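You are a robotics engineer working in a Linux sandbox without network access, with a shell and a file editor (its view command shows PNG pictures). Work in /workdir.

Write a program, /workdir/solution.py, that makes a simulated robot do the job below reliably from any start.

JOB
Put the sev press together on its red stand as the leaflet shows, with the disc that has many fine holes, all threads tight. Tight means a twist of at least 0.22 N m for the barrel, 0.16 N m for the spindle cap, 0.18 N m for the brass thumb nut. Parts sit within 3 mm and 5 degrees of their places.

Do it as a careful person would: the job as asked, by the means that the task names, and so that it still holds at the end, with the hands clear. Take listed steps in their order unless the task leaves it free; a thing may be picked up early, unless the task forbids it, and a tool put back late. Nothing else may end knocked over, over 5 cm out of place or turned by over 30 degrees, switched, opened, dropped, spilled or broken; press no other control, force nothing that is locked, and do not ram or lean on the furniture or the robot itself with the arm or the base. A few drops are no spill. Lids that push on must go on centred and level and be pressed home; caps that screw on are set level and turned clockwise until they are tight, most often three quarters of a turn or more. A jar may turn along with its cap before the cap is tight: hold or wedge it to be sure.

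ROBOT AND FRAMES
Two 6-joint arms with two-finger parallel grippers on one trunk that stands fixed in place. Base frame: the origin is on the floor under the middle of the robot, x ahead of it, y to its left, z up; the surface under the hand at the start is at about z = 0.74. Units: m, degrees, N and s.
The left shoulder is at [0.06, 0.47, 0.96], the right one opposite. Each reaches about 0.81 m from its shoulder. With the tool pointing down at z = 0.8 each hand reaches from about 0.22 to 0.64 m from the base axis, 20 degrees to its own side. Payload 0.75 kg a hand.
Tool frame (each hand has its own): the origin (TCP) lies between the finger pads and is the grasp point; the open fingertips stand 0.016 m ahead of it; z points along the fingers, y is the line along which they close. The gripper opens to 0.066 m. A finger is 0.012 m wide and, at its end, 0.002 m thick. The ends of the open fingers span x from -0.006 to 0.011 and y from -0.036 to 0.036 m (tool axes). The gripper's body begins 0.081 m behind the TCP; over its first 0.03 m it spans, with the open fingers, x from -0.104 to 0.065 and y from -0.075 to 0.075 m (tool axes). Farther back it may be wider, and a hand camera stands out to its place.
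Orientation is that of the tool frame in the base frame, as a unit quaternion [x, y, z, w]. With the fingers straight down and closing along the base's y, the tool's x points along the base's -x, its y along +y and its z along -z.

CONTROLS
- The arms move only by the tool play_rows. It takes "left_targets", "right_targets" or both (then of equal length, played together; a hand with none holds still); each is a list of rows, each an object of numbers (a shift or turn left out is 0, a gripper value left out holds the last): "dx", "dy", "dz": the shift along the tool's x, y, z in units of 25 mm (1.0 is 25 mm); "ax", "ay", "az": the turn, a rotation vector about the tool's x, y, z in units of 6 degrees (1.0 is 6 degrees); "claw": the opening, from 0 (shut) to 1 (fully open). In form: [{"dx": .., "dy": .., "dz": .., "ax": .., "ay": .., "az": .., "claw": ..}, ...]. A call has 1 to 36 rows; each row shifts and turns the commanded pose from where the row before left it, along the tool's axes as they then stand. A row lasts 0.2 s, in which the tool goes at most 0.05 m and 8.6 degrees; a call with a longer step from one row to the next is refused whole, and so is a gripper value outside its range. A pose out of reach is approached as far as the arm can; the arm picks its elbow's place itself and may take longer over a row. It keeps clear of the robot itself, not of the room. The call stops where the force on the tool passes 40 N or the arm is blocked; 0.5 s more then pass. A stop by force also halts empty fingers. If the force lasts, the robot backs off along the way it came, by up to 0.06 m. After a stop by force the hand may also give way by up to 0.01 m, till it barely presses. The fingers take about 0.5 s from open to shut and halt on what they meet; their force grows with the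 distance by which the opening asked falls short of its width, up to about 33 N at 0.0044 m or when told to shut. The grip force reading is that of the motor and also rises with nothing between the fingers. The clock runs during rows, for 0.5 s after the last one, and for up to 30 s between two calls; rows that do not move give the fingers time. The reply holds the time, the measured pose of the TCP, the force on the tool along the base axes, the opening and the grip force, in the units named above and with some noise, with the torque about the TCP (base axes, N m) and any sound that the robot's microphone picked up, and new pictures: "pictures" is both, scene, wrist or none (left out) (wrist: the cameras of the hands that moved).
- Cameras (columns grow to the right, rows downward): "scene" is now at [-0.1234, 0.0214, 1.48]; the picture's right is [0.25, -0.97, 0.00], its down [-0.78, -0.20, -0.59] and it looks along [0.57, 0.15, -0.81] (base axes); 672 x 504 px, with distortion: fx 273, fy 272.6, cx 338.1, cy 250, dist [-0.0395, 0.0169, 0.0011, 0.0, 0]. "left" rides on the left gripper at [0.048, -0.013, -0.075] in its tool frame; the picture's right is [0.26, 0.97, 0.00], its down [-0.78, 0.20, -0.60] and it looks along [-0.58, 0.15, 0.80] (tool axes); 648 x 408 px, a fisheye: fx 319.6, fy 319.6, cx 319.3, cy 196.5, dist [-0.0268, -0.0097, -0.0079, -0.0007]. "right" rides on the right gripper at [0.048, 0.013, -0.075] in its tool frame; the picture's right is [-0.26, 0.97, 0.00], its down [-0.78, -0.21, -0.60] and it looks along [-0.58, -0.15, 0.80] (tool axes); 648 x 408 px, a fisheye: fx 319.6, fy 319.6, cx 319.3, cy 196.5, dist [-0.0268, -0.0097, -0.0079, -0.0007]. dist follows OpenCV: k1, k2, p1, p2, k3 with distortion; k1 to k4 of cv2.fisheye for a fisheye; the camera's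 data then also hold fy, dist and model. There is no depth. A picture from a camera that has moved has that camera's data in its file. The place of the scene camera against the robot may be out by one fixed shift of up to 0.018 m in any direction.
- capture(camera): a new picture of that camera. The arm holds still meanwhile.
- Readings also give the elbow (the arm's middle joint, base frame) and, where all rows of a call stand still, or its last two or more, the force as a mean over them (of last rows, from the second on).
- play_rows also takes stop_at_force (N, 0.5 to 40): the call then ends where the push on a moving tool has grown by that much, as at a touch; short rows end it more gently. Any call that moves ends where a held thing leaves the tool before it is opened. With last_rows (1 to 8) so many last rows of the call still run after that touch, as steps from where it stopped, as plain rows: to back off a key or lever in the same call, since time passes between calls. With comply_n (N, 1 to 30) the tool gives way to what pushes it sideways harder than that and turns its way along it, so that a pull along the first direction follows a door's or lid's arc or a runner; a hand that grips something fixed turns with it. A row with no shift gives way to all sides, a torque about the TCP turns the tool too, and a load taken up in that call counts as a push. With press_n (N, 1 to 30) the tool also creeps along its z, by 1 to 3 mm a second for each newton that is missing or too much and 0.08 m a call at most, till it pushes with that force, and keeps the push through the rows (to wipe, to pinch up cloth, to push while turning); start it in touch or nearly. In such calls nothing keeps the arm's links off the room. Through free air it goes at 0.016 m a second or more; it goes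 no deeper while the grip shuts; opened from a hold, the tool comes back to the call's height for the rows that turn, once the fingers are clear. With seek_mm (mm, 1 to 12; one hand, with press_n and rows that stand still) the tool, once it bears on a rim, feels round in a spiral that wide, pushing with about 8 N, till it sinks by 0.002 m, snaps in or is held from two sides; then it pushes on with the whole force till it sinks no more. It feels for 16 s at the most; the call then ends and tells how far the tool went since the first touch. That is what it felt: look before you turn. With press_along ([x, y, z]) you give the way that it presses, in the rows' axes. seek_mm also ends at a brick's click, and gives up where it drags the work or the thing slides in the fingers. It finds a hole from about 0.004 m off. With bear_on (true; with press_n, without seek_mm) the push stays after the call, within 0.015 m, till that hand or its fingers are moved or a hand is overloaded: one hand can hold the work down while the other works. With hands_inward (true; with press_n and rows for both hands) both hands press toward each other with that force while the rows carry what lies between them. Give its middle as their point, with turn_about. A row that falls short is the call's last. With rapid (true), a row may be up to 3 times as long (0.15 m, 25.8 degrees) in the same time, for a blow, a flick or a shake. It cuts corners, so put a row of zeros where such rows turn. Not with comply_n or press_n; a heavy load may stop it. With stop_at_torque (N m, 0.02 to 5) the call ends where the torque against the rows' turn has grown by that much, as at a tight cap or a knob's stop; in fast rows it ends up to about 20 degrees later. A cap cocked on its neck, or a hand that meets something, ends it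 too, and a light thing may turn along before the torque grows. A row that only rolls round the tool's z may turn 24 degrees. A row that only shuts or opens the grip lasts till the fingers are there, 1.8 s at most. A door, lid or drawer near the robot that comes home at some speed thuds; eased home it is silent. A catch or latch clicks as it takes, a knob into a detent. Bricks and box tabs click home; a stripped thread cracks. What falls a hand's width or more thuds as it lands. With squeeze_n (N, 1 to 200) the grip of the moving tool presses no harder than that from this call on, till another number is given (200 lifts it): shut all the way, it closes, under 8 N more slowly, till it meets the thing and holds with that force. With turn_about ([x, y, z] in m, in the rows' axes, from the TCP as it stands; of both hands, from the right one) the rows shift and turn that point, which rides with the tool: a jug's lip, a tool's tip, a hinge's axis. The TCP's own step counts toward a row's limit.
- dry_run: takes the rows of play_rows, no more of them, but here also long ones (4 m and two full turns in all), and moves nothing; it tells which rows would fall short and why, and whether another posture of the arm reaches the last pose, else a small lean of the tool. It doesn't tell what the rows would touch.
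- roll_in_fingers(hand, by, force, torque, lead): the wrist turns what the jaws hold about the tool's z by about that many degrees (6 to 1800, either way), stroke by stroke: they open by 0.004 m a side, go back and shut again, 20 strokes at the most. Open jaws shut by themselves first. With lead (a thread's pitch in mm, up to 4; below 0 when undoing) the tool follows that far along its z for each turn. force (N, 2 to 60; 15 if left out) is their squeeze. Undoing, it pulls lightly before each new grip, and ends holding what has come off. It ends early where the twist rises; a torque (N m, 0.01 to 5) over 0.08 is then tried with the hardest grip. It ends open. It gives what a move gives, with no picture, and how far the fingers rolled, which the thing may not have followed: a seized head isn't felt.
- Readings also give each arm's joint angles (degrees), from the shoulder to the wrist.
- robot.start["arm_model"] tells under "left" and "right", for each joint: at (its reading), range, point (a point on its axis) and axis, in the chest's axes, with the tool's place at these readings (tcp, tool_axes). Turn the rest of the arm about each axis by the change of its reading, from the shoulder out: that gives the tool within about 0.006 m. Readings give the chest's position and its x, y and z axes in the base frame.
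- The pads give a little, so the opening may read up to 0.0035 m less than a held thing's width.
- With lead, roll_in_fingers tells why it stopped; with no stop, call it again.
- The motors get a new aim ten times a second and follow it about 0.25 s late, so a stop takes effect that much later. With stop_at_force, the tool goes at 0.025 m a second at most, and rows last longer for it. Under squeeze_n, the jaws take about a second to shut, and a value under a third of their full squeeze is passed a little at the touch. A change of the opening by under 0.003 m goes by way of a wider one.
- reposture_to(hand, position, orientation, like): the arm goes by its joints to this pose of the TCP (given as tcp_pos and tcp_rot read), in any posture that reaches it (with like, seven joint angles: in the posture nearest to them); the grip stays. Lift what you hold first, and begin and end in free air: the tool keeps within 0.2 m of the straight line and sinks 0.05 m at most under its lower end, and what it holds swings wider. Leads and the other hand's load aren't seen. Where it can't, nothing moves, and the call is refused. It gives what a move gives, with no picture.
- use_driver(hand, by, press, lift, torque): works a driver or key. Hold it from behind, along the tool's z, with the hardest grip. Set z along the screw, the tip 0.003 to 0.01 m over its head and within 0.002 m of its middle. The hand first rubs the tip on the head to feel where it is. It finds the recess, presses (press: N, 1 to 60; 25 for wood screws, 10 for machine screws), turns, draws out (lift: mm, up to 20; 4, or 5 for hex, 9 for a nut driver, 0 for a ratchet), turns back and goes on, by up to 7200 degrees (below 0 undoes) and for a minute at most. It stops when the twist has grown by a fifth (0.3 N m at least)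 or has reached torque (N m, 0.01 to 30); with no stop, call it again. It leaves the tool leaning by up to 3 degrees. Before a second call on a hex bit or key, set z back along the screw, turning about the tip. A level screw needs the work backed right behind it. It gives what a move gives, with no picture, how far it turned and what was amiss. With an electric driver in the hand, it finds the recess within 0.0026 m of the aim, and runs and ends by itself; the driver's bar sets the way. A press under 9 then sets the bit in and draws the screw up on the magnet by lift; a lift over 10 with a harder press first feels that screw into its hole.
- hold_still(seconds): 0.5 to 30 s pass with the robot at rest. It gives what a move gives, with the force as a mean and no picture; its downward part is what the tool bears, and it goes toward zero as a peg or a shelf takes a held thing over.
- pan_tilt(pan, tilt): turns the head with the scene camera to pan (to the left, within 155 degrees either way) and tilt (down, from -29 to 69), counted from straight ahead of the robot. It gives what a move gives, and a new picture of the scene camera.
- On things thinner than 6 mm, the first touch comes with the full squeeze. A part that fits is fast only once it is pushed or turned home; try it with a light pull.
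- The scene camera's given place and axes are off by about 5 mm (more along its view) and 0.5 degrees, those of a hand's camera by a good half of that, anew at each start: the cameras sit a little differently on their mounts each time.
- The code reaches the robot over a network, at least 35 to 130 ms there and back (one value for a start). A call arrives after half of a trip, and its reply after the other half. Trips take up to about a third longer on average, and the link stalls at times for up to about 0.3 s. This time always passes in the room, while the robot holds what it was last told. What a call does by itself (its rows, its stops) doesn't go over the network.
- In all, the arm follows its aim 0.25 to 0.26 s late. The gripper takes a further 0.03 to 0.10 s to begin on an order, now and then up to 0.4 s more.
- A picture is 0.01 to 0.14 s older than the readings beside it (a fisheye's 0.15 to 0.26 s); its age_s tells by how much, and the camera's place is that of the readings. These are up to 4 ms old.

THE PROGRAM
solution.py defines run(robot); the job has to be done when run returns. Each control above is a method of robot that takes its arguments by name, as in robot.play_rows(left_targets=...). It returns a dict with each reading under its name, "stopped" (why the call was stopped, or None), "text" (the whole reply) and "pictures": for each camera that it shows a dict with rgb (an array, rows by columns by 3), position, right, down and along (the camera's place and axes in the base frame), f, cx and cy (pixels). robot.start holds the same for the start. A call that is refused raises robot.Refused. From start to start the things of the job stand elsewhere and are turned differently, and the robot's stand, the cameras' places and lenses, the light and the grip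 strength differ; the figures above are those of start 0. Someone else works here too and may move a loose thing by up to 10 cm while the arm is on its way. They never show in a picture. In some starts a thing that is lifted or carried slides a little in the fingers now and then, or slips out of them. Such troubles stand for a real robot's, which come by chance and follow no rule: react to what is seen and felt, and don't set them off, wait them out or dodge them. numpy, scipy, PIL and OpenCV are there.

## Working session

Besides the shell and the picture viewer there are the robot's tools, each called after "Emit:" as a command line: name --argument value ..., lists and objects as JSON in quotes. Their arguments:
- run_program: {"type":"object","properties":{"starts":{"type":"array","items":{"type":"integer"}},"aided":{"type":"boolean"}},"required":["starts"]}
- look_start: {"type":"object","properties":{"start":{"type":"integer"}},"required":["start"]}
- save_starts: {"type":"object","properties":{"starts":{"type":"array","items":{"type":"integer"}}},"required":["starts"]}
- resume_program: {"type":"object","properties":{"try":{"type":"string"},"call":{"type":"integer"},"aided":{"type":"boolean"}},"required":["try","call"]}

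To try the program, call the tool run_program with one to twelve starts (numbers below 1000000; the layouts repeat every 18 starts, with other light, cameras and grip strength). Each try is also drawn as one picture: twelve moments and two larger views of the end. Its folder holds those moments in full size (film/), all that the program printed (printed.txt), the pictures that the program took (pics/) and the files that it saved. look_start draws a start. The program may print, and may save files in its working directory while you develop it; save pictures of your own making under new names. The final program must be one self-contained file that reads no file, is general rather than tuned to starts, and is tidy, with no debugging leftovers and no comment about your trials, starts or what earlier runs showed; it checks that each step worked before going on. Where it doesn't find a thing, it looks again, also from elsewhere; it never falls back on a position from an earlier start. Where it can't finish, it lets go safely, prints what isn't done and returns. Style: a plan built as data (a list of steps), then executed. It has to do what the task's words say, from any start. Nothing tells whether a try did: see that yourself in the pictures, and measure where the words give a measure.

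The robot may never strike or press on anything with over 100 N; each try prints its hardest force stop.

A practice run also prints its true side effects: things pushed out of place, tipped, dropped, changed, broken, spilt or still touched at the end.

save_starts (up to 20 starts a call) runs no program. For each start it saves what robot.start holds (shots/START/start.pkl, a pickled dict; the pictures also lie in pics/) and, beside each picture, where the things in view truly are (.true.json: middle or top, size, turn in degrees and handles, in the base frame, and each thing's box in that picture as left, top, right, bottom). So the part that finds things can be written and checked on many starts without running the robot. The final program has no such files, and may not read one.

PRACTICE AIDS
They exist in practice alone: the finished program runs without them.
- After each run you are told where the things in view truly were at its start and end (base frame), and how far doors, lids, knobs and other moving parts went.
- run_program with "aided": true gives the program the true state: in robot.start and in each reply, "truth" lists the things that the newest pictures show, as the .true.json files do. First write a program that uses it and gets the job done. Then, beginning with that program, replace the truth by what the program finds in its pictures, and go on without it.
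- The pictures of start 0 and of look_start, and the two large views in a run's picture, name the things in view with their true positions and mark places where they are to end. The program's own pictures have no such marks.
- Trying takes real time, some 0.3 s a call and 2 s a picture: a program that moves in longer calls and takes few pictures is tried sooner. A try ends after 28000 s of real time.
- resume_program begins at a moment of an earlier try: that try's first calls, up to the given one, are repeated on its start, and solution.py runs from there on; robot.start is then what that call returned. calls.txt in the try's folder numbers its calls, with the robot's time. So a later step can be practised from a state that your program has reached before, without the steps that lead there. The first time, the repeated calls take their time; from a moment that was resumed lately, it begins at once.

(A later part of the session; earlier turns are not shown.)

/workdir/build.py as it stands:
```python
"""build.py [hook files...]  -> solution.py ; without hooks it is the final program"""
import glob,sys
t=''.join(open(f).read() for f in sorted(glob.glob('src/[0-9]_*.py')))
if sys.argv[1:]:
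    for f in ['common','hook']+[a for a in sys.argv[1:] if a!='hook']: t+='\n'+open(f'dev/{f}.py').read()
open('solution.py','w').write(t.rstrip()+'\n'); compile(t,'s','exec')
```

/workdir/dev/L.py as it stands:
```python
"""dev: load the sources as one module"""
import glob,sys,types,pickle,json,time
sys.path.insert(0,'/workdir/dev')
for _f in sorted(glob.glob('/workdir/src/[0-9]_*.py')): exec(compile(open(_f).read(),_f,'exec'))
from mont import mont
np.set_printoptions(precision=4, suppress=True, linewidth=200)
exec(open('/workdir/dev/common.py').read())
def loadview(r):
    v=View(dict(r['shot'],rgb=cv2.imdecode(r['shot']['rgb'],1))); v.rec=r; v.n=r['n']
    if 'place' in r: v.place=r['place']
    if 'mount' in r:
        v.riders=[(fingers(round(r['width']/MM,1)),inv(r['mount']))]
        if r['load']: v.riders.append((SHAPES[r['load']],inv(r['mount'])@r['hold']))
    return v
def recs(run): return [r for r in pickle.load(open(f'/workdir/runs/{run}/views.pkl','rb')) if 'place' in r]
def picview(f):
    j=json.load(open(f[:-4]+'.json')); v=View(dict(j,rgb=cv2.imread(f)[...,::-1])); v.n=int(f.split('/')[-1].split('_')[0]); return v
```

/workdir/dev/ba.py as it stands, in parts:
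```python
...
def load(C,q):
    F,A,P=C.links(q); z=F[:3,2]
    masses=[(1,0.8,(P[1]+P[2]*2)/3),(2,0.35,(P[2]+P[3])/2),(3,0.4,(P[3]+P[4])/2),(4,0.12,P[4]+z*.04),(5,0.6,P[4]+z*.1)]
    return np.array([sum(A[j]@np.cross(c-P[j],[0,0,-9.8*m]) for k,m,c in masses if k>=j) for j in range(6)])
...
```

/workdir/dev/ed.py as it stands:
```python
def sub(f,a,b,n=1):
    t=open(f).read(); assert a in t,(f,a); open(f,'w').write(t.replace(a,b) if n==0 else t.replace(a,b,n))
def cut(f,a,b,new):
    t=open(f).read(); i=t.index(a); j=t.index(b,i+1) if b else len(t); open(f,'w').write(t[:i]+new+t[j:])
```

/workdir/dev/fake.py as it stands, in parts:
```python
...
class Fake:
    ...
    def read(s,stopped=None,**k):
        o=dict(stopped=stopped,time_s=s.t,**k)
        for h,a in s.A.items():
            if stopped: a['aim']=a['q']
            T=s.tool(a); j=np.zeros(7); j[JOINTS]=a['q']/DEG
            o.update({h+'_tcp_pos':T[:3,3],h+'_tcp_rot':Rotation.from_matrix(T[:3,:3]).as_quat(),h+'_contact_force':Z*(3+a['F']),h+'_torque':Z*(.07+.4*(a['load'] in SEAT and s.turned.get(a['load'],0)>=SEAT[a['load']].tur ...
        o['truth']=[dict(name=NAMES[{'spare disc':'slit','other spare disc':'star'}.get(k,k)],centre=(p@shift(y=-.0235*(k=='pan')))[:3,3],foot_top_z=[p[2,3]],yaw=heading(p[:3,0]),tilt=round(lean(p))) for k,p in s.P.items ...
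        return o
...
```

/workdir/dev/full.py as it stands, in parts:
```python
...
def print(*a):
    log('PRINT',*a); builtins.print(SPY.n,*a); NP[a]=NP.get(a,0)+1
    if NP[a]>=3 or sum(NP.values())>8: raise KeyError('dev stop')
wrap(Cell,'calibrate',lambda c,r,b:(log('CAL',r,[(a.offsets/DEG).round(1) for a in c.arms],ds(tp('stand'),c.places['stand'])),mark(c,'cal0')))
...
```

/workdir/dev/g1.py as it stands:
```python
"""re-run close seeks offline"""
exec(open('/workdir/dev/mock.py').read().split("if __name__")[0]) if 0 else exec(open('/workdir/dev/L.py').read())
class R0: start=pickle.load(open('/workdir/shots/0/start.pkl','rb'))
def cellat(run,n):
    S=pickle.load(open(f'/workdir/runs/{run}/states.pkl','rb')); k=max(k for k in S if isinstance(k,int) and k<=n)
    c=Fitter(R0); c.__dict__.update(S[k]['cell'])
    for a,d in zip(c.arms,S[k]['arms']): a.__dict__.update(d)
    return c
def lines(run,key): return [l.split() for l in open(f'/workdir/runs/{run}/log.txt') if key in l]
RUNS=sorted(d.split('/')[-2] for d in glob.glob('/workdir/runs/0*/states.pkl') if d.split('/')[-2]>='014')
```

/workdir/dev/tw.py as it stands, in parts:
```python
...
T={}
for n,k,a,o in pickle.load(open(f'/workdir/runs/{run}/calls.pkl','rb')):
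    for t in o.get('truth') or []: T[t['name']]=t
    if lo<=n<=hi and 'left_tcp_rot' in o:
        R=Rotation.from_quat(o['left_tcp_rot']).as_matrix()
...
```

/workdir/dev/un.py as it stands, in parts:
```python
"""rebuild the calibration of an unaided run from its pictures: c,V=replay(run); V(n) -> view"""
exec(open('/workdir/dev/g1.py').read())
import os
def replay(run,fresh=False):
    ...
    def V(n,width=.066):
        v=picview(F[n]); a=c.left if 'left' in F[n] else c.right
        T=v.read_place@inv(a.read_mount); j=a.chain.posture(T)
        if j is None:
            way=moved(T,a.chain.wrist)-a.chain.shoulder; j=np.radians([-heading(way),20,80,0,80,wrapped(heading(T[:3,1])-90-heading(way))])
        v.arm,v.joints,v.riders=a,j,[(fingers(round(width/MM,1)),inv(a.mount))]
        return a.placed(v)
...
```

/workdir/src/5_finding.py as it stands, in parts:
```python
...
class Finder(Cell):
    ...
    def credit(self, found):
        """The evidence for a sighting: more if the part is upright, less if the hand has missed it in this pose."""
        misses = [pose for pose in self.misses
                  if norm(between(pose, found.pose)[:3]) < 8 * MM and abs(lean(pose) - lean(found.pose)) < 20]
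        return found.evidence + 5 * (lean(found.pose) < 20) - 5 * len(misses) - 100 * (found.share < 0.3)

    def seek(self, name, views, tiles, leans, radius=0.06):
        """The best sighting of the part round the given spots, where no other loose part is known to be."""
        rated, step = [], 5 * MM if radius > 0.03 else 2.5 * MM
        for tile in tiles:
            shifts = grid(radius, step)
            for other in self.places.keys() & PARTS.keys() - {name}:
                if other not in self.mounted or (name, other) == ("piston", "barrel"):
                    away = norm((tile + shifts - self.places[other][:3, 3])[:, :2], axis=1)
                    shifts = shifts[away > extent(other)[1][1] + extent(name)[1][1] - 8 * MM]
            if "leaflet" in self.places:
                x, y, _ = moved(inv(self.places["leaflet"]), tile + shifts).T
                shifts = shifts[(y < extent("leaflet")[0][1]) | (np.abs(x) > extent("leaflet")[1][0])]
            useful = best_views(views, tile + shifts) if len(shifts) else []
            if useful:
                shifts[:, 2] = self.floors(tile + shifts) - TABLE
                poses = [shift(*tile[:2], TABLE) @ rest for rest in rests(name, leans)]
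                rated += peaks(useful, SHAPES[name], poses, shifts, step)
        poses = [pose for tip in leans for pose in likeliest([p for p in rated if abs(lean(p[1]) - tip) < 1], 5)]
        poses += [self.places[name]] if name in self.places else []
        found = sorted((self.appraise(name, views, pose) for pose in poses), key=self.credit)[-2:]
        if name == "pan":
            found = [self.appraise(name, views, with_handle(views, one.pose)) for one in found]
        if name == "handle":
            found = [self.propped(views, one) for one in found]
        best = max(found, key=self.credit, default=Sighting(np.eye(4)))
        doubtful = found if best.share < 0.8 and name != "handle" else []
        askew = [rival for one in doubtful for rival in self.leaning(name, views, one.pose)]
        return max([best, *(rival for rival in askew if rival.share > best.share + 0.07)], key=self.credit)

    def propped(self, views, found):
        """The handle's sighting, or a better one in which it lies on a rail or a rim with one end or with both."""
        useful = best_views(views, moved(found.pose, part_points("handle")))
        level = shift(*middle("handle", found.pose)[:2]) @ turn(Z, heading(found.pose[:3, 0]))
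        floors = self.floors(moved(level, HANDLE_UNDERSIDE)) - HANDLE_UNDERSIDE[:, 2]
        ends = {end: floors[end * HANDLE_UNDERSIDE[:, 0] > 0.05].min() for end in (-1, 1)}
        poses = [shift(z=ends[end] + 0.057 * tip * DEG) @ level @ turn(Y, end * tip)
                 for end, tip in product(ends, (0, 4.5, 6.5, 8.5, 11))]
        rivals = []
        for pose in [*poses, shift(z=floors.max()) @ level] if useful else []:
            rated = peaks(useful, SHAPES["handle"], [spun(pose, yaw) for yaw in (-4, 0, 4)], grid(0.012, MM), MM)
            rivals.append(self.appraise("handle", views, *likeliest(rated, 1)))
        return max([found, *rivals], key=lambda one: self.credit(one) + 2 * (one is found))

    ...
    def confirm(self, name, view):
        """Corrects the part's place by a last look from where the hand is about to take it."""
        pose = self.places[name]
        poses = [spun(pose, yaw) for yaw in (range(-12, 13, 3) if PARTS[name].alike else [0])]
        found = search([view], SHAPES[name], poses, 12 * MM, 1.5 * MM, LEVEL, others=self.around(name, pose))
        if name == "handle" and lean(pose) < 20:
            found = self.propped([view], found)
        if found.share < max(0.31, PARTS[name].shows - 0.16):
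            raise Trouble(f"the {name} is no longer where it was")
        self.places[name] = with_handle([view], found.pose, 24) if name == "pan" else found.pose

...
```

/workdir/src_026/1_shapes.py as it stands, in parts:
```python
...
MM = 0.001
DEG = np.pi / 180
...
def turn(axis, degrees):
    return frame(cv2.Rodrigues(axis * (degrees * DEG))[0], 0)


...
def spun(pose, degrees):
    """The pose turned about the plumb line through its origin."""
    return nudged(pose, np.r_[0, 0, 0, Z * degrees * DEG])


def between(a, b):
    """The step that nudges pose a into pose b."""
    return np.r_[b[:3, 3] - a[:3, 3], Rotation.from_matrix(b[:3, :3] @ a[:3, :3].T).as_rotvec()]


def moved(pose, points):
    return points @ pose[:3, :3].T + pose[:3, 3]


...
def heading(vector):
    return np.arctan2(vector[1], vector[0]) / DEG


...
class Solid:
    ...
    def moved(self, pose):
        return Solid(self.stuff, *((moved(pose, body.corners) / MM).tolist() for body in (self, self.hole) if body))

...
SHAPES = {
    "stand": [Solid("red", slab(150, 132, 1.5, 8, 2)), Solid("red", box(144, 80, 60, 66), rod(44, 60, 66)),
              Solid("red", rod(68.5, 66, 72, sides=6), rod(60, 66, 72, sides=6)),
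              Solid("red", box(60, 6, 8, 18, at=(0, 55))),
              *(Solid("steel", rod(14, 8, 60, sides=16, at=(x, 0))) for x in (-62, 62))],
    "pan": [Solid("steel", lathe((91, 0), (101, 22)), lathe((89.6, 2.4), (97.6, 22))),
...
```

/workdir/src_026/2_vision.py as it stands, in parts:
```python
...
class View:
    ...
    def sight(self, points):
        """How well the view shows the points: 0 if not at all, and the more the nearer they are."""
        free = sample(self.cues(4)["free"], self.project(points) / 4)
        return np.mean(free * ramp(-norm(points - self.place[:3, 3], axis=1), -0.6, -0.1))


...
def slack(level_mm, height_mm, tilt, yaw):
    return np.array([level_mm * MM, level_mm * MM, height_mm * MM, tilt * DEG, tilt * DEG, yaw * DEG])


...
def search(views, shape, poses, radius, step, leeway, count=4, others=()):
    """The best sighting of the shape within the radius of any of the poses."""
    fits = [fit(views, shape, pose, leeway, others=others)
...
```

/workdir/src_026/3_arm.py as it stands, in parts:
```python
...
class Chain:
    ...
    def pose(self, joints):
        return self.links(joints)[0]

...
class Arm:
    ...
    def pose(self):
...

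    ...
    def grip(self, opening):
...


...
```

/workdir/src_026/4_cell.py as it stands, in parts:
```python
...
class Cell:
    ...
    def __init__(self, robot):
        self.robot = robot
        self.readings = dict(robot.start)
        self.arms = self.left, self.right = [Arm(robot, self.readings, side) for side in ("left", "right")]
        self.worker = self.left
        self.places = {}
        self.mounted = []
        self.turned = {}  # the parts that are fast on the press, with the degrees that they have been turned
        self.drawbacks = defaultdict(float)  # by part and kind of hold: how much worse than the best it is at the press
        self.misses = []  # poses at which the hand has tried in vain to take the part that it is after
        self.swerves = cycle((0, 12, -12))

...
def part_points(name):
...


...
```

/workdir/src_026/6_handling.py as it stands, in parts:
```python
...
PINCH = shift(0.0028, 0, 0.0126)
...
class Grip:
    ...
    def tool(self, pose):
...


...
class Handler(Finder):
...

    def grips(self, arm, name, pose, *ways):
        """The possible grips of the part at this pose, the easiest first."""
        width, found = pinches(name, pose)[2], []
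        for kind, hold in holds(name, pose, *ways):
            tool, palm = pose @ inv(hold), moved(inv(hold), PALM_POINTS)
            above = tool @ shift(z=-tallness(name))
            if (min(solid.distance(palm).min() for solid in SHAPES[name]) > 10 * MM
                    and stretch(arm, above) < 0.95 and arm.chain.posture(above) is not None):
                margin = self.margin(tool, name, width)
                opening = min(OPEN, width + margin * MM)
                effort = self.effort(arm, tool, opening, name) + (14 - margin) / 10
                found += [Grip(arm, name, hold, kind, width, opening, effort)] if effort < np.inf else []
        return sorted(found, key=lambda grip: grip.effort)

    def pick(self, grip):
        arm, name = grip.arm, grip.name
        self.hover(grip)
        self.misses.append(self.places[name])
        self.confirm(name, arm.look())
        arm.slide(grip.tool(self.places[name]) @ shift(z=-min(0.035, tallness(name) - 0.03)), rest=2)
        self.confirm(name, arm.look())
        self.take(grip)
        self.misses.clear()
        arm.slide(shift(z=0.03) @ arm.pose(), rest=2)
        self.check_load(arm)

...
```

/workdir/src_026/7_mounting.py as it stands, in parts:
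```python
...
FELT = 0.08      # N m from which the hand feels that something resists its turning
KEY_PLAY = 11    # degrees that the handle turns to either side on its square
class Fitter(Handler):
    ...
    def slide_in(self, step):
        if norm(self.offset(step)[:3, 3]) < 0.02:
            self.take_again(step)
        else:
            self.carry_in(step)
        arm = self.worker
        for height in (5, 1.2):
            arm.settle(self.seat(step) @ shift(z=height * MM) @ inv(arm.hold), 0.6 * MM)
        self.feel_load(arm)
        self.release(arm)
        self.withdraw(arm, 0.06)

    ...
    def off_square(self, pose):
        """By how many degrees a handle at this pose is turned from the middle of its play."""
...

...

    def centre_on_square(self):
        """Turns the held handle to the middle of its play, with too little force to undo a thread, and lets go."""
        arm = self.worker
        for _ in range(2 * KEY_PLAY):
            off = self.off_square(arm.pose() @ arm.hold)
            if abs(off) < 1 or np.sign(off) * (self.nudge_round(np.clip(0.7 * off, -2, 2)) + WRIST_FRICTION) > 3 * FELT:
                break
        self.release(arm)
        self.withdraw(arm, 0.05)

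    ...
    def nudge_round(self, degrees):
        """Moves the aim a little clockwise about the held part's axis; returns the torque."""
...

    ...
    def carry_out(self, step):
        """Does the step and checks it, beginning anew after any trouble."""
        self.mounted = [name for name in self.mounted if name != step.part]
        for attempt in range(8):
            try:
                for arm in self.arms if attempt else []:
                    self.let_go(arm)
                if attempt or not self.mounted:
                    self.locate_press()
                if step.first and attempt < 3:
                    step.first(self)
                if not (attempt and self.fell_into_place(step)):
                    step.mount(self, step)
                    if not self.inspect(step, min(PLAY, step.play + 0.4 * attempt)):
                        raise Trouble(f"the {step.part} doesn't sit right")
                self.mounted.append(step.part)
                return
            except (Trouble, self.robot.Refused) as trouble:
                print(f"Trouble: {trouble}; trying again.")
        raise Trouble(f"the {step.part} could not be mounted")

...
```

```bash
cd /workdir; export OPENBLAS_NUM_THREADS=1; cat > /tmp/e1.py <<'E'
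exec(open('/workdir/dev/ed.py').read())
sub('src/5_finding.py','def propped(self, views, found):','def propped(self, views, found, margin):')
sub('src/5_finding.py',"The handle's sighting, or a better one in which it lies on a rail or a rim with one end or with both.","The handle's sighting, or one that is better by the margin in which it is propped on a rail or a rim.")
sub('src/5_finding.py','2 * (one is found)','margin * (one is found)')
sub('src/5_finding.py','self.propped(views, one)','self.propped(views, one, 2)')
sub('src/5_finding.py','self.propped([view], found)','self.propped([view], found, 12)')
E
python3 /tmp/e1.py; timeout 560 python3 /tmp/h3.py 0 > /tmp/o0 2>&1 & timeout 560 python3 /tmp/h3.py 1 > /tmp/o1 2>&1; wait; cat /tmp/o0 /tmp/o1 | tr ';' '\n' | grep -vE "t(0|180)(>0)+ dz-?[012]$|t90" | tr '\n' ';'
```

```text
18/38:741 t5>6>6>5 dz-0; 18/47:1057 t4>5>5>4 dz-1; 20/54:536 t0>0>0>0 dz-4; 20/62:614 t5>0>0>0 dz-6; 20/64:682 t7>9 dz1; 21/64:654 t7>5>7 dz0; 21/84:714 t5>5>5>5 dz0; 24/101:734 t8>7>7>7 dz-1; 25/119:689 t8>8>8>8 dz1; 25/120:657 t7>0>0>0 dz-7; 7.280956745147705;18/40:791 t8>5>5>5 dz-1; 18/47:1018 t8>8>8>8 dz-1; 20/62:771 t12>0>0>0 dz5; 20/64:668 t7>9 dz1; 20/64:696 t7>9 dz1; 21/64:622 t9>7>6>6 dz-7; 21/64:673 t7>6>0>0 dz-8; 21/84:684 t5>7>5>5 dz0; 24/94:673 t8>6>6>6 dz-1; 25/110:718 t5>4>4>4 dz-1; 25/112:788 t8>6>6>6 dz-0; 25/120:622 t5>5>5>5 dz-1; 6.852821588516235;
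```

```bash
cd /workdir; for s in 126 129 133 128 132; do echo "== $s"; python3 - $s <<'E'
import sys,glob
s=sys.argv[1]
L=[l.split() for l in open(f'runs/026_start{s}/calls.txt') if l[0].isdigit()]
# gaps of play_rows between captures, after the cap
o=[];k=0
for l in L:
    if l[3]=='capture':
        if k>9: o.append('%s:%d'%(l[0],k))
        k=0
    else: k+=1
print(' '.join(o[-16:]))
E
done
```

```text
== 126
507:16 544:22 575:11 651:71 676:12 689:10 706:10 734:22 756:11 767:10 779:11 791:11 804:12 832:21 865:26 879:13
== 129
526:10 553:24 601:10 632:20 644:11 674:12 687:10 704:10 769:59 792:12 820:22 905:10 940:10 987:16 1016:21 1032:15
== 133
770:24 783:12 883:71 918:11 952:11 976:19 989:12 1002:12 1013:10 1024:10 1035:10 1048:12 1085:20 1115:23 1137:21 1154:16
== 128
794:63 838:11 851:10 868:10 899:26 936:10 981:10 1001:10 1047:10 1060:12 1097:20 1109:11 1122:12 1138:15 1157:18 1186:28
== 132
487:10 515:27 527:11 552:10 632:75 655:11 668:10 716:26 737:10 749:11 761:11 775:13 786:10 840:38 870:29 886:15
```

```bash
cd /workdir; export OPENBLAS_NUM_THREADS=1; cat > /tmp/f1.py <<'E'
exec(open('/workdir/dev/g1.py').read())
for run in [r for r in RUNS if r>='024']:
    L=lines(run,'FEEL')
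    if not L: continue
    n=int(L[0][0]); k=L[0].index('cap')-3
    C=pickle.load(open(f'runs/{run}/calls.pkl','rb'))
    if run==RUNS[-1]: print(type(C),type(C[n]),[type(x) for x in C[n]] if not isinstance(C[n],dict) else C[n].keys())
    def rd(i):
        e=C[i-1]; 
        return [x for x in (e.values() if isinstance(e,dict) else e) if isinstance(x,dict) and 'left_tcp_rot' in x][0] if not(isinstance(e,dict) and 'left_tcp_rot' in e) else e
    R=[Rotation.from_quat(rd(i)['left_tcp_rot']) for i in range(n-k,n+1)]
    print(run[9:],' '.join('%s/%.1f'%(w,-(b*a.inv()).as_rotvec()[2]/DEG) for w,a,b in list(zip(L[0][3:],R,R[1:]))[-8:]))
E
python3 /tmp/f1.py
```

```text
101 16:-9/0.9 2:-10/1.8 28:-10/0.8 16:-10/0.3 32:-11/1.1 34:-11/0.1
103 9:-2/1.4 11:-4/1.5 9:-5/1.5 8:-6/1.5 9:-8/1.5 15:-10/1.5 17:-10/1.1 26:-11/0.2
91 -7:-5/1.5 -10:-7/1.4 -9:-8/1.5 -7:-10/1.4 11:-11/1.2 16:-10/1.1 27:-11/1.5 23:-11/0.1
93 -6:-3/1.8 -4:-4/1.2 0:-6/1.8 3:-7/1.3 -3:-9/1.7 5:-10/1.5 24:-11/0.7 22:-11/0.1
94 7:-8/1.5 6:-10/1.5 19:-11/1.0 17:-10/0.1
97 4:-2/1.6 1:-3/1.6 1:-5/1.5 8:-6/1.4 6:-8/1.5 5:-9/1.5 17:-10/1.1 17:-10/-0.0
99 4:-5/1.2 7:-6/1.8 3:-8/1.1 4:-9/1.7 18:-10/1.0 15:-10/0.2 29:-10/1.3 25:-11/0.2
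103 6:-3/1.2 5:-5/1.6 4:-6/1.1 3:-8/1.7 5:-9/1.5 13:-11/1.4 27:-10/0.8 25:-10/0.1
110 6:-4/1.1 3:-4/1.2 4:-6/1.8 6:-7/1.3 2:-9/1.7 19:-10/1.0 19:-10/0.1
111 -0:-3/1.6 7:-4/1.4 1:-6/1.7 4:-7/1.5 3:-9/1.6 12:-10/1.0 31:-10/1.1 23:-11/0.4
112 4:2/1.5 7:1/1.3 12:-1/1.5 7:-3/1.5 10:-4/1.3 9:-5/1.7 23:-7/1.6 24:-7/0.1
119 6:-3/0.9 -4:-4/1.6 4:-6/1.6 0:-7/1.5 3:-9/1.7 8:-10/0.7 29:-10/1.3 22:-10/0.2
120 10:-5/1.3 5:-6/1.7 4:-8/1.2 14:-9/1.5 19:-10/1.4 14:-10/-0.0 29:-10/1.0 37:-10/0.1
<class 'list'> <class 'tuple'> [<class 'int'>, <class 'str'>, <class 'dict'>, <class 'dict'>]
125 1:-3/1.7 8:-4/1.1 -1:-6/1.9 2:-8/1.6 7:-9/1.2 11:-10/1.4 32:-11/0.7 28:-11/0.1
```

```bash
cd /workdir; export OPENBLAS_NUM_THREADS=1; cat > /tmp/e1.py <<'E'
exec(open('/workdir/dev/ed.py').read())
cut('src/7_mounting.py','''        arm = self.worker
        for _ in range(2 * KEY_PLAY):
            before''','    def centre_on_square','''        arm, resisted = self.worker, 0
        for _ in range(2 * KEY_PLAY):
            before = arm.pose()
            if self.nudge_round(1.5) > 2 * FELT and self.nudge_round(0.2) > 2 * FELT:
                resisted += 1
                if between(arm.pose(), before)[5] < 1.55 * DEG or resisted == 3:
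                    self.places["cap"] = spun(self.places["cap"], self.off_square(arm.pose() @ arm.hold) + KEY_PLAY)
                    return

''')
sub('src/5_finding.py','misses = [pose for pose in self.misses','misses = [pose for pose, _ in self.misses')
sub('src/6_handling.py','self.misses.append(self.places[name])','self.misses.append((self.places[name], grip.tool(self.places[name])))')
sub('src/4_cell.py','# poses at which the hand has tried in vain to take the part that it is after','# poses of the part and of the tool, for each vain try to take it')
sub('src/6_handling.py','''    def grips(self, arm''','''    def staleness(self, tool):
        """How much this pose of the hand is like those from which it has missed the part."""
        steps = [between(tool @ PINCH, missed @ PINCH) for _, missed in self.misses]
        return sum(1 + 2 / (1 + (norm(step[3:]) / (25 * DEG)) ** 2) for step in steps if norm(step[:3]) < 15 * MM)

    def grips(self, arm''')
sub('src/6_handling.py','''+ (14 - margin) / 10
''','''+ (14 - margin) / 10 + self.staleness(tool)
''')
E
python3 /tmp/e1.py; grep -n "def move_nearer" -A14 src/6_handling.py
```

```text
292:    def move_nearer(self, name, then=None):
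293-        """Stands the part up, if it has fallen, and lays it where the working hand can take it well: now, or then."""
294-        for ways in ([], [(-15, 0, 15), (-1, 0, 1) if name == "handle" else (0,)]):
295-            easiest = {}
296-            for arm in self.arms:
297-                for grip in self.grips(arm, name, self.places[name], (-46, *TILTS, 46), *ways):
298-                    easiest.setdefault((arm, grip.kind, round(grip.hold[0, 2]), round(grip.hold[1, 2])), grip)
299-            grip, goal = (then or self).best_laying(list(easiest.values()), self.places[name])
300-            if grip:
301-                self.pick(grip)
302-                self.lay_down(grip.arm, goal)
303-                return
304-        raise Trouble(f"the {name} lies where no hand can move it from")
305-
306-    def make_room(self):
```

Emit:
save_starts --starts '[129,133]'

```text
shots/129: start.pkl, pics/000_scene.true.json, pics/000_right.true.json, pics/000_left.true.json
shots/133: start.pkl, pics/000_scene.true.json, pics/000_right.true.json, pics/000_left.true.json
```

```bash
cd /workdir; export OPENBLAS_NUM_THREADS=1; cat > /tmp/e1.py <<'E'
exec(open('/workdir/dev/ed.py').read())
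sub('src/6_handling.py','''        for ways in ([], [(-15, 0, 15), (-1, 0, 1) if name == "handle" else (0,)]):
''','''        all_ways = [(-15, 0, 15), (-1, 0, 1) if name == "handle" else (0,)]
        for ways in [all_ways] if len(self.misses) > 1 else [[], all_ways]:
''')
sub('src/7_mounting.py','for attempt in range(8):','for attempt in range(12):')
E
python3 /tmp/e1.py; cat > /tmp/u4.py <<'E'
exec(open('/workdir/dev/un.py').read())
run=sys.argv[1]; c,V=replay(run); P=c.places['stand']; o=[]
for n in sorted(int(f.split('/')[-1].split('_')[0]) for f in glob.glob(f'runs/{run}/pics/*_left.png'))[14:]:
    v=V(n,.04)
    if v.sight(moved(P,part_points('stand')))<.15: continue
    f=search([v],SHAPES['stand'],[P@turn(Z,y) for y in (-12,-6,0,6)],.012,.003,slack(5,1,.2,5),2)
    if f.share>.45: P=f.pose; o.append('%d:%.0f'%(n,heading(P[:3,0])))
print(' '.join(o))
E
python3 /tmp/u4.py 026_start129
```

```text
cal True
78:-131 81:-131 83:-131 116:-131 119:-131 131:-131 133:-131 135:-131 137:-131 140:-131 142:-131 144:-131 160:-131 163:-131 192:-131 194:-131 197:-131 218:-131 220:-131 232:-131 234:-131 271:-131 273:-131 276:-129 278:-131 289:-131 396:-132 413:-134 415:-134 452:-134 454:-135 456:-134 458:-134 470:-134 472:-134 474:-134 500:-134 503:-134 545:-134 547:-134 549:-135 551:-134 682:-136 694:-137 696:-137 699:-137 702:-138 739:-137 741:-137 743:-137 822:-142 825:-143 827:-142 1022:-143 1024:-142 1026:-142 1028:-142 1046:-143 1048:-142 1091:-143 1095:-142 1097:-142 1100:-142 1102:-142 1104:-142 1106:-142
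```

```bash
cd /workdir; export OPENBLAS_NUM_THREADS=1; python3 build.py; timeout 400 python3 dev/mock.py 4 2>&1 | tail -12 | cut -c1-150; sed -i 's/if NP\[a\]>=3 or sum(NP.values())>8/if NP[a]>=5 or sum(NP.values())>11/' dev/full.py; python3 build.py full; cp -r src src_027
```

```text
4 56s  | pan L-10/.1 >(.29,.04,l0) R-20/.8 =2.4 w35,0 | ring L-30/1.0 =.5 | disc L-10/.1 =.4 | ROOM 10s | barrel L-20/.2 =3.8 120 | piston R-20/.2 >(.
```

```bash
cd /workdir && ls && wc -l src/*.py && awk 'length>120{print FILENAME": "FNR}' src/*.py; diff -rq src src_027; tail -5 solution.py
```

```text
build.py
dev
pics
runs
shots
solution.py
src
src_018
src_020
src_021
src_024
src_025
src_026
src_027
start0
tab.py
   238 src/1_shapes.py
   297 src/2_vision.py
   234 src/3_arm.py
   233 src/4_cell.py
   267 src/5_finding.py
   356 src/6_handling.py
   435 src/7_mounting.py
    49 src/8_plan.py
  2109 total
@devrun
def run(robot):
    try: _run(robot)
    finally:
```

Emit:
run_program --starts '[130,131,133,134,135,136,137,138]' --aided true

```text
start 130: the program ran to its end; ended at 2143 s after 1189 calls; force stops 0; side effects: none; picture: runs/029_start130/film.png
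truly, at the start (base frame, m): press stand middle [0.486, 0.062, 0.776], turned -2.0 degrees; catch pan middle [0.498, 0.328, 0.755], turned 91.0 degrees; six-sided ring middle [0.415, -0.087, 0.752], turned -89.0 degrees; fine-holed disc middle [0.358, 0.322, 0.759], turned -86.0 degrees; piston middle [0.58, -0.189, 0.756], turned -176.0 degrees; cross handle middle [0.316, -0.168, 0.757], turned 97.0 degrees; barrel middle [0.345, 0.118, 0.784], turned -176.0 degrees; spindle cap middle [0.434, -0.175, 0.788], turned -105.0 degrees; brass thumb nut middle [0.514, -0.352, 0.749], turned -157.0 degrees; slit disc middle [0.364, 0.244, 0.759], turned -86.0 degrees; green tray middle [0.43, 0.327, 0.749], turned -86.0 degrees; grey tray middle [0.417, -0.161, 0.748], turned -89.0 degrees; star disc middle [0.353, 0.4, 0.759], turned -86.0 degrees; leaflet middle [0.696, 0.089, 0.873], turned -93.0 degrees
truly, at the end (base frame, m): press stand middle [0.487, 0.062, 0.776], turned -2.0 degrees; catch pan middle [0.487, 0.039, 0.759], turned -2.0 degrees; six-sided ring middle [0.487, 0.062, 0.814], turned -125.0 degrees; cross handle middle [0.487, 0.062, 0.963], turned 113.0 degrees; barrel middle [0.487, 0.062, 0.856], turned -136.0 degrees; spindle cap middle [0.487, 0.062, 0.932], turned 24.0 degrees; brass thumb nut middle [0.487, 0.062, 0.976], turned -135.0 degrees; star disc middle [0.353, 0.4, 0.759], turned -86.0 degrees; folded yellow t-shirt middle [0.484, -0.659, 0.77], turned -89.0 degrees; folded yellow t-shirt middle [0.487, -0.655, 0.75], turned -91.0 degrees; green tray middle [0.43, 0.327, 0.749], turned -86.0 degrees; slit disc middle [0.364, 0.244, 0.759], turned -86.0 degrees
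1186 The sev press is put together.

start 131: the program ran to its end; ended at 1819 s after 907 calls; force stops 0; side effects: none; picture: runs/029_start131/film.png
truly, at the start (base frame, m): press stand middle [0.427, 0.194, 0.776], turned -90.0 degrees; catch pan middle [0.463, 0.565, 0.755], turned 164.0 degrees; six-sided ring middle [0.389, 0.05, 0.752], turned -90.0 degrees; fine-holed disc middle [0.318, 0.475, 0.759], turned -93.0 degrees; piston middle [0.394, -0.03, 0.76], turned -90.0 degrees; cross handle middle [0.363, -0.101, 0.751], turned -166.0 degrees; barrel middle [0.569, -0.069, 0.784], turned 15.0 degrees; spindle cap middle [0.432, -0.198, 0.784], turned -151.0 degrees; brass thumb nut middle [0.319, 0.192, 0.749], turned -48.0 degrees; grey tray middle [0.389, -0.025, 0.748], turned -90.0 degrees; slit disc middle [0.314, 0.397, 0.759], turned -93.0 degrees
truly, at the end (base frame, m): press stand middle [0.427, 0.194, 0.776], turned -90.0 degrees; catch pan middle [0.404, 0.194, 0.759], turned -91.0 degrees; six-sided ring middle [0.427, 0.194, 0.814], turned -93.0 degrees; cross handle middle [0.428, 0.193, 0.963], turned 94.0 degrees; barrel middle [0.427, 0.194, 0.856], turned -124.0 degrees; spindle cap middle [0.427, 0.194, 0.932], turned -86.0 degrees; brass thumb nut middle [0.427, 0.194, 0.976], turned 38.0 degrees; star disc middle [0.321, 0.553, 0.759], turned -93.0 degrees; folded yellow t-shirt middle [0.433, -0.509, 0.77], turned -89.0 degrees; green tray middle [0.39, 0.472, 0.749], turned -93.0 degrees; folded yellow t-shirt middle [0.437, -0.505, 0.75], turned -91.0 degrees; slit disc middle [0.314, 0.397, 0.759], turned -93.0 degrees; blue basket middle [0.664, -0.538, 0.757], turned 0.0 degrees
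904 The sev press is put together.

start 133: the program ran to its end; ended at 1876 s after 891 calls; force stops 0; side effects: none; picture: runs/029_start133/film.png
truly, at the start (base frame, m): press stand middle [0.442, 0.215, 0.776], turned -85.0 degrees; catch pan middle [0.449, 0.532, 0.755], turned -171.0 degrees; six-sided ring middle [0.434, -0.052, 0.752], turned -17.0 degrees; fine-holed disc middle [0.329, 0.485, 0.759], turned -84.0 degrees; piston middle [0.331, -0.209, 0.756], turned -134.0 degrees; cross handle middle [0.353, -0.037, 0.751], turned 77.0 degrees; barrel middle [0.285, 0.212, 0.784], turned -152.0 degrees; spindle cap middle [0.547, -0.123, 0.784], turned -34.0 degrees; brass thumb nut middle [0.433, -0.195, 0.749], turned 28.0 degrees; grey tray middle [0.386, -0.019, 0.748], turned -91.0 degrees; slit disc middle [0.337, 0.407, 0.759], turned -84.0 degrees; leaflet middle [0.671, 0.27, 0.873], turned -87.0 degrees; green tray middle [0.4, 0.492, 0.749], turned -84.0 degrees
truly, at the end (base frame, m): press stand middle [0.442, 0.214, 0.776], turned -85.0 degrees; catch pan middle [0.417, 0.213, 0.759], turned -85.0 degrees; six-sided ring middle [0.442, 0.214, 0.814], turned 32.0 degrees; cross handle middle [0.443, 0.215, 0.963], turned 108.0 degrees; barrel middle [0.442, 0.214, 0.856], turned 2.0 degrees; spindle cap middle [0.442, 0.214, 0.932], turned 109.0 degrees; brass thumb nut middle [0.442, 0.214, 0.976], turned 60.0 degrees; star disc middle [0.32, 0.562, 0.759], turned -84.0 degrees; folded yellow t-shirt middle [0.433, -0.509, 0.77], turned -89.0 degrees; green tray middle [0.4, 0.492, 0.749], turned -84.0 degrees; folded yellow t-shirt middle [0.437, -0.505, 0.75], turned -91.0 degrees; slit disc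 middle [0.337, 0.407, 0.759], turned -84.0 degrees; blue basket middle [0.664, -0.538, 0.757], turned 0.0 degrees
888 The sev press is put together.

start 134: the program ran to its end; ended at 1923 s after 959 calls; force stops 0; side effects: none; picture: runs/029_start134/film.png
truly, at the start (base frame, m): press stand middle [0.44, 0.168, 0.776], turned -111.0 degrees; catch pan middle [0.492, 0.415, 0.755], turned 99.0 degrees; six-sided ring middle [0.417, -0.062, 0.752], turned -177.0 degrees; fine-holed disc middle [0.362, 0.414, 0.759], turned -89.0 degrees; piston middle [0.535, -0.232, 0.756], turned 62.0 degrees; cross handle middle [0.329, -0.072, 0.759], turned 82.0 degrees; barrel middle [0.509, 0.014, 0.788], turned -54.0 degrees; spindle cap middle [0.362, -0.245, 0.784], turned 16.0 degrees; brass thumb nut middle [0.582, -0.074, 0.749], turned -148.0 degrees; slit disc middle [0.363, 0.336, 0.759], turned -89.0 degrees; grey tray middle [0.439, -0.075, 0.748], turned -90.0 degrees; leaflet middle [0.717, 0.229, 0.873], turned -85.0 degrees; green tray middle [0.434, 0.415, 0.749], turned -89.0 degrees; star disc middle [0.36, 0.492, 0.759], turned -89.0 degrees
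truly, at the end (base frame, m): press stand middle [0.44, 0.167, 0.776], turned -112.0 degrees; catch pan middle [0.417, 0.176, 0.759], turned -112.0 degrees; six-sided ring middle [0.44, 0.167, 0.814], turned -174.0 degrees; cross handle middle [0.44, 0.168, 0.963], turned -179.0 degrees; barrel middle [0.44, 0.167, 0.856], turned 135.0 degrees; spindle cap middle [0.44, 0.167, 0.932], turned 91.0 degrees; brass thumb nut middle [0.44, 0.167, 0.976], turned -84.0 degrees; star disc middle [0.36, 0.492, 0.759], turned -89.0 degrees; folded yellow t-shirt middle [0.483, -0.559, 0.77], turned -89.0 degrees; folded yellow t-shirt middle [0.487, -0.555, 0.75], turned -91.0 degrees; green tray middle [0.434, 0.415, 0.749], turned -89.0 degrees; slit disc middle [0.363, 0.336, 0.759], turned -89.0 degrees
118 Trouble: the pan doesn't sit right; trying again.
956 The sev press is put together.

start 135: the program ran to its end; ended at 1941 s after 958 calls; force stops 0; side effects: none; picture: runs/029_start135/film.png
truly, at the start (base frame, m): press stand middle [0.393, 0.104, 0.776], turned 178.0 degrees; catch pan middle [0.467, 0.367, 0.755], turned -174.0 degrees; six-sided ring middle [0.439, -0.1, 0.752], turned -90.0 degrees; fine-holed disc middle [0.364, 0.327, 0.759], turned -86.0 degrees; piston middle [0.513, 0.108, 0.756], turned -103.0 degrees; cross handle middle [0.306, -0.046, 0.747], turned 90.0 degrees; barrel middle [0.618, -0.194, 0.784], turned 99.0 degrees; spindle cap middle [0.543, -0.352, 0.784], turned -124.0 degrees; brass thumb nut middle [0.294, -0.257, 0.749], turned -159.0 degrees; grey tray middle [0.439, -0.175, 0.748], turned -90.0 degrees; slit disc middle [0.37, 0.25, 0.759], turned -86.0 degrees; green tray middle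 [0.436, 0.332, 0.749], turned -86.0 degrees; star disc middle [0.359, 0.405, 0.759], turned -86.0 degrees; leaflet middle [0.716, 0.129, 0.873], turned -96.0 degrees
truly, at the end (base frame, m): press stand middle [0.394, 0.104, 0.776], turned 178.0 degrees; catch pan middle [0.394, 0.129, 0.759], turned 178.0 degrees; six-sided ring middle [0.394, 0.104, 0.814], turned -65.0 degrees; cross handle middle [0.394, 0.104, 0.963], turned 108.0 degrees; barrel middle [0.394, 0.104, 0.856], turned 125.0 degrees; spindle cap middle [0.394, 0.104, 0.932], turned 110.0 degrees; brass thumb nut middle [0.394, 0.104, 0.976], turned -41.0 degrees; star disc middle [0.359, 0.405, 0.759], turned -86.0 degrees; folded yellow t-shirt middle [0.483, -0.659, 0.77], turned -89.0 degrees; folded yellow t-shirt middle [0.487, -0.655, 0.75], turned -91.0 degrees; green tray middle [0.436, 0.332, 0.749], turned -86.0 degrees; slit disc middle [0.37, 0.25, 0.759], turned -86.0 degrees
71 Trouble: the pan is no longer where it was; trying again.
955 The sev press is put together.

start 136: the program ran to its end; ended at 1928 s after 935 calls; force stops 0; side effects: none; picture: runs/029_start136/film.png
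truly, at the start (base frame, m): press stand middle [0.442, 0.197, 0.776], turned 86.0 degrees; catch pan middle [0.492, 0.459, 0.755], turned -3.0 degrees; six-sided ring middle [0.302, 0.225, 0.748], turned 88.0 degrees; fine-holed disc middle [0.374, 0.435, 0.759], turned -93.0 degrees; piston middle [0.592, -0.109, 0.756], turned 22.0 degrees; cross handle middle [0.55, 0.07, 0.755], turned -103.0 degrees; barrel middle [0.491, -0.241, 0.784], turned -12.0 degrees; spindle cap middle [0.514, -0.049, 0.788], turned 96.0 degrees; brass thumb nut middle [0.393, -0.127, 0.753], turned -104.0 degrees; grey tray middle [0.439, -0.075, 0.748], turned -90.0 degrees; slit disc middle [0.369, 0.357, 0.759], turned -93.0 degrees; green tray middle [0.445, 0.431, 0.749], turned -93.0 degrees
truly, at the end (base frame, m): press stand middle [0.442, 0.197, 0.776], turned 85.0 degrees; catch pan middle [0.468, 0.195, 0.759], turned 85.0 degrees; six-sided ring middle [0.442, 0.197, 0.814], turned 82.0 degrees; cross handle middle [0.442, 0.197, 0.963], turned -68.0 degrees; barrel middle [0.442, 0.197, 0.856], turned 90.0 degrees; spindle cap middle [0.442, 0.197, 0.932], turned -157.0 degrees; brass thumb nut middle [0.442, 0.197, 0.976], turned 37.0 degrees; star disc middle [0.377, 0.513, 0.759], turned -93.0 degrees; folded yellow t-shirt middle [0.483, -0.559, 0.77], turned -89.0 degrees; folded yellow t-shirt middle [0.487, -0.555, 0.75], turned -91.0 degrees; green tray middle [0.445, 0.431, 0.749], turned -93.0 degrees; slit disc middle [0.368, 0.357, 0.759], turned -93.0 degrees
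119 Trouble: the ring is no longer where it was; trying again.
454 Trouble: a pose is out of the left arm's reach; trying again.
932 The sev press is put together.

start 137: the program ran to its end; ended at 2123 s after 1108 calls; force stops 0; side effects: none; picture: runs/029_start137/film.png
truly, at the start (base frame, m): press stand middle [0.478, 0.068, 0.776], turned -100.0 degrees; catch pan middle [0.508, 0.34, 0.755], turned 87.0 degrees; six-sided ring middle [0.328, 0.12, 0.748], turned 85.0 degrees; fine-holed disc middle [0.373, 0.333, 0.759], turned -95.0 degrees; piston middle [0.487, -0.249, 0.76], turned -9.0 degrees; cross handle middle [0.359, -0.303, 0.756], turned 100.0 degrees; barrel middle [0.59, -0.216, 0.784], turned 168.0 degrees; spindle cap middle [0.46, -0.347, 0.784], turned 174.0 degrees; brass thumb nut middle [0.326, -0.01, 0.749], turned 68.0 degrees; grey tray middle [0.439, -0.175, 0.748], turned -90.0 degrees; slit disc middle [0.366, 0.255, 0.759], turned -95.0 degrees; green tray middle [0.445, 0.326, 0.749], turned -95.0 degrees; leaflet middle [0.715, 0.093, 0.873], turned -88.0 degrees
truly, at the end (base frame, m): press stand middle [0.477, 0.068, 0.776], turned -101.0 degrees; catch pan middle [0.454, 0.072, 0.759], turned -101.0 degrees; six-sided ring middle [0.477, 0.067, 0.814], turned 136.0 degrees; cross handle middle [0.477, 0.068, 0.963], turned -21.0 degrees; barrel middle [0.477, 0.067, 0.856], turned -63.0 degrees; spindle cap middle [0.477, 0.067, 0.932], turned -22.0 degrees; brass thumb nut middle [0.477, 0.067, 0.976], turned -23.0 degrees; star disc middle [0.38, 0.411, 0.759], turned -95.0 degrees; folded yellow t-shirt middle [0.483, -0.659, 0.77], turned -89.0 degrees; folded yellow t-shirt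 middle [0.487, -0.655, 0.75], turned -91.0 degrees; green tray middle [0.445, 0.326, 0.749], turned -95.0 degrees; slit disc middle [0.366, 0.255, 0.759], turned -95.0 degrees
1105 The sev press is put together.

start 138: the program ran to its end; ended at 2304 s after 1210 calls; force stops 0; side effects: none; picture: runs/029_start138/film.png
truly, at the start (base frame, m): press stand middle [0.428, 0.06, 0.776], turned -93.0 degrees; catch pan middle [0.444, 0.298, 0.755], turned 90.0 degrees; six-sided ring middle [0.288, 0.077, 0.748], turned -165.0 degrees; fine-holed disc middle [0.305, 0.288, 0.759], turned -74.0 degrees; piston middle [0.421, -0.353, 0.756], turned -132.0 degrees; cross handle middle [0.293, -0.296, 0.756], turned 66.0 degrees; barrel middle [0.448, -0.102, 0.788], turned -18.0 degrees; spindle cap middle [0.433, -0.197, 0.788], turned -166.0 degrees; brass thumb nut middle [0.372, -0.067, 0.753], turned -2.0 degrees; slit disc middle [0.326, 0.212, 0.759], turned -74.0 degrees; grey tray middle [0.389, -0.175, 0.748], turned -90.0 degrees; green tray middle [0.374, 0.307, 0.749], turned -74.0 degrees; leaflet middle [0.673, 0.054, 0.873], turned -102.0 degrees; star disc middle [0.283, 0.363, 0.759], turned -74.0 degrees
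truly, at the end (base frame, m): press stand middle [0.429, 0.059, 0.776], turned -93.0 degrees; catch pan middle [0.406, 0.061, 0.759], turned -94.0 degrees; six-sided ring middle [0.429, 0.059, 0.814], turned -36.0 degrees; cross handle middle [0.429, 0.059, 0.963], turned -174.0 degrees; barrel middle [0.429, 0.059, 0.856], turned 116.0 degrees; spindle cap middle [0.429, 0.059, 0.932], turned 7.0 degrees; brass thumb nut middle [0.429, 0.059, 0.976], turned 140.0 degrees; folded yellow t-shirt middle [0.434, -0.659, 0.77], turned -89.0 degrees; folded yellow t-shirt middle [0.437, -0.655, 0.75], turned -91.0 degrees; star disc middle [0.283, 0.363, 0.759], turned -74.0 degrees; green tray middle [0.374, 0.307, 0.749], turned -74.0 degrees; slit disc middle [0.326, 0.213, 0.759], turned -74.0 degrees; blue basket middle [0.664, -0.688, 0.757], turned 0.0 degrees
733 Trouble: the fingers missed the nut; trying again.
1207 The sev press is put together.
```

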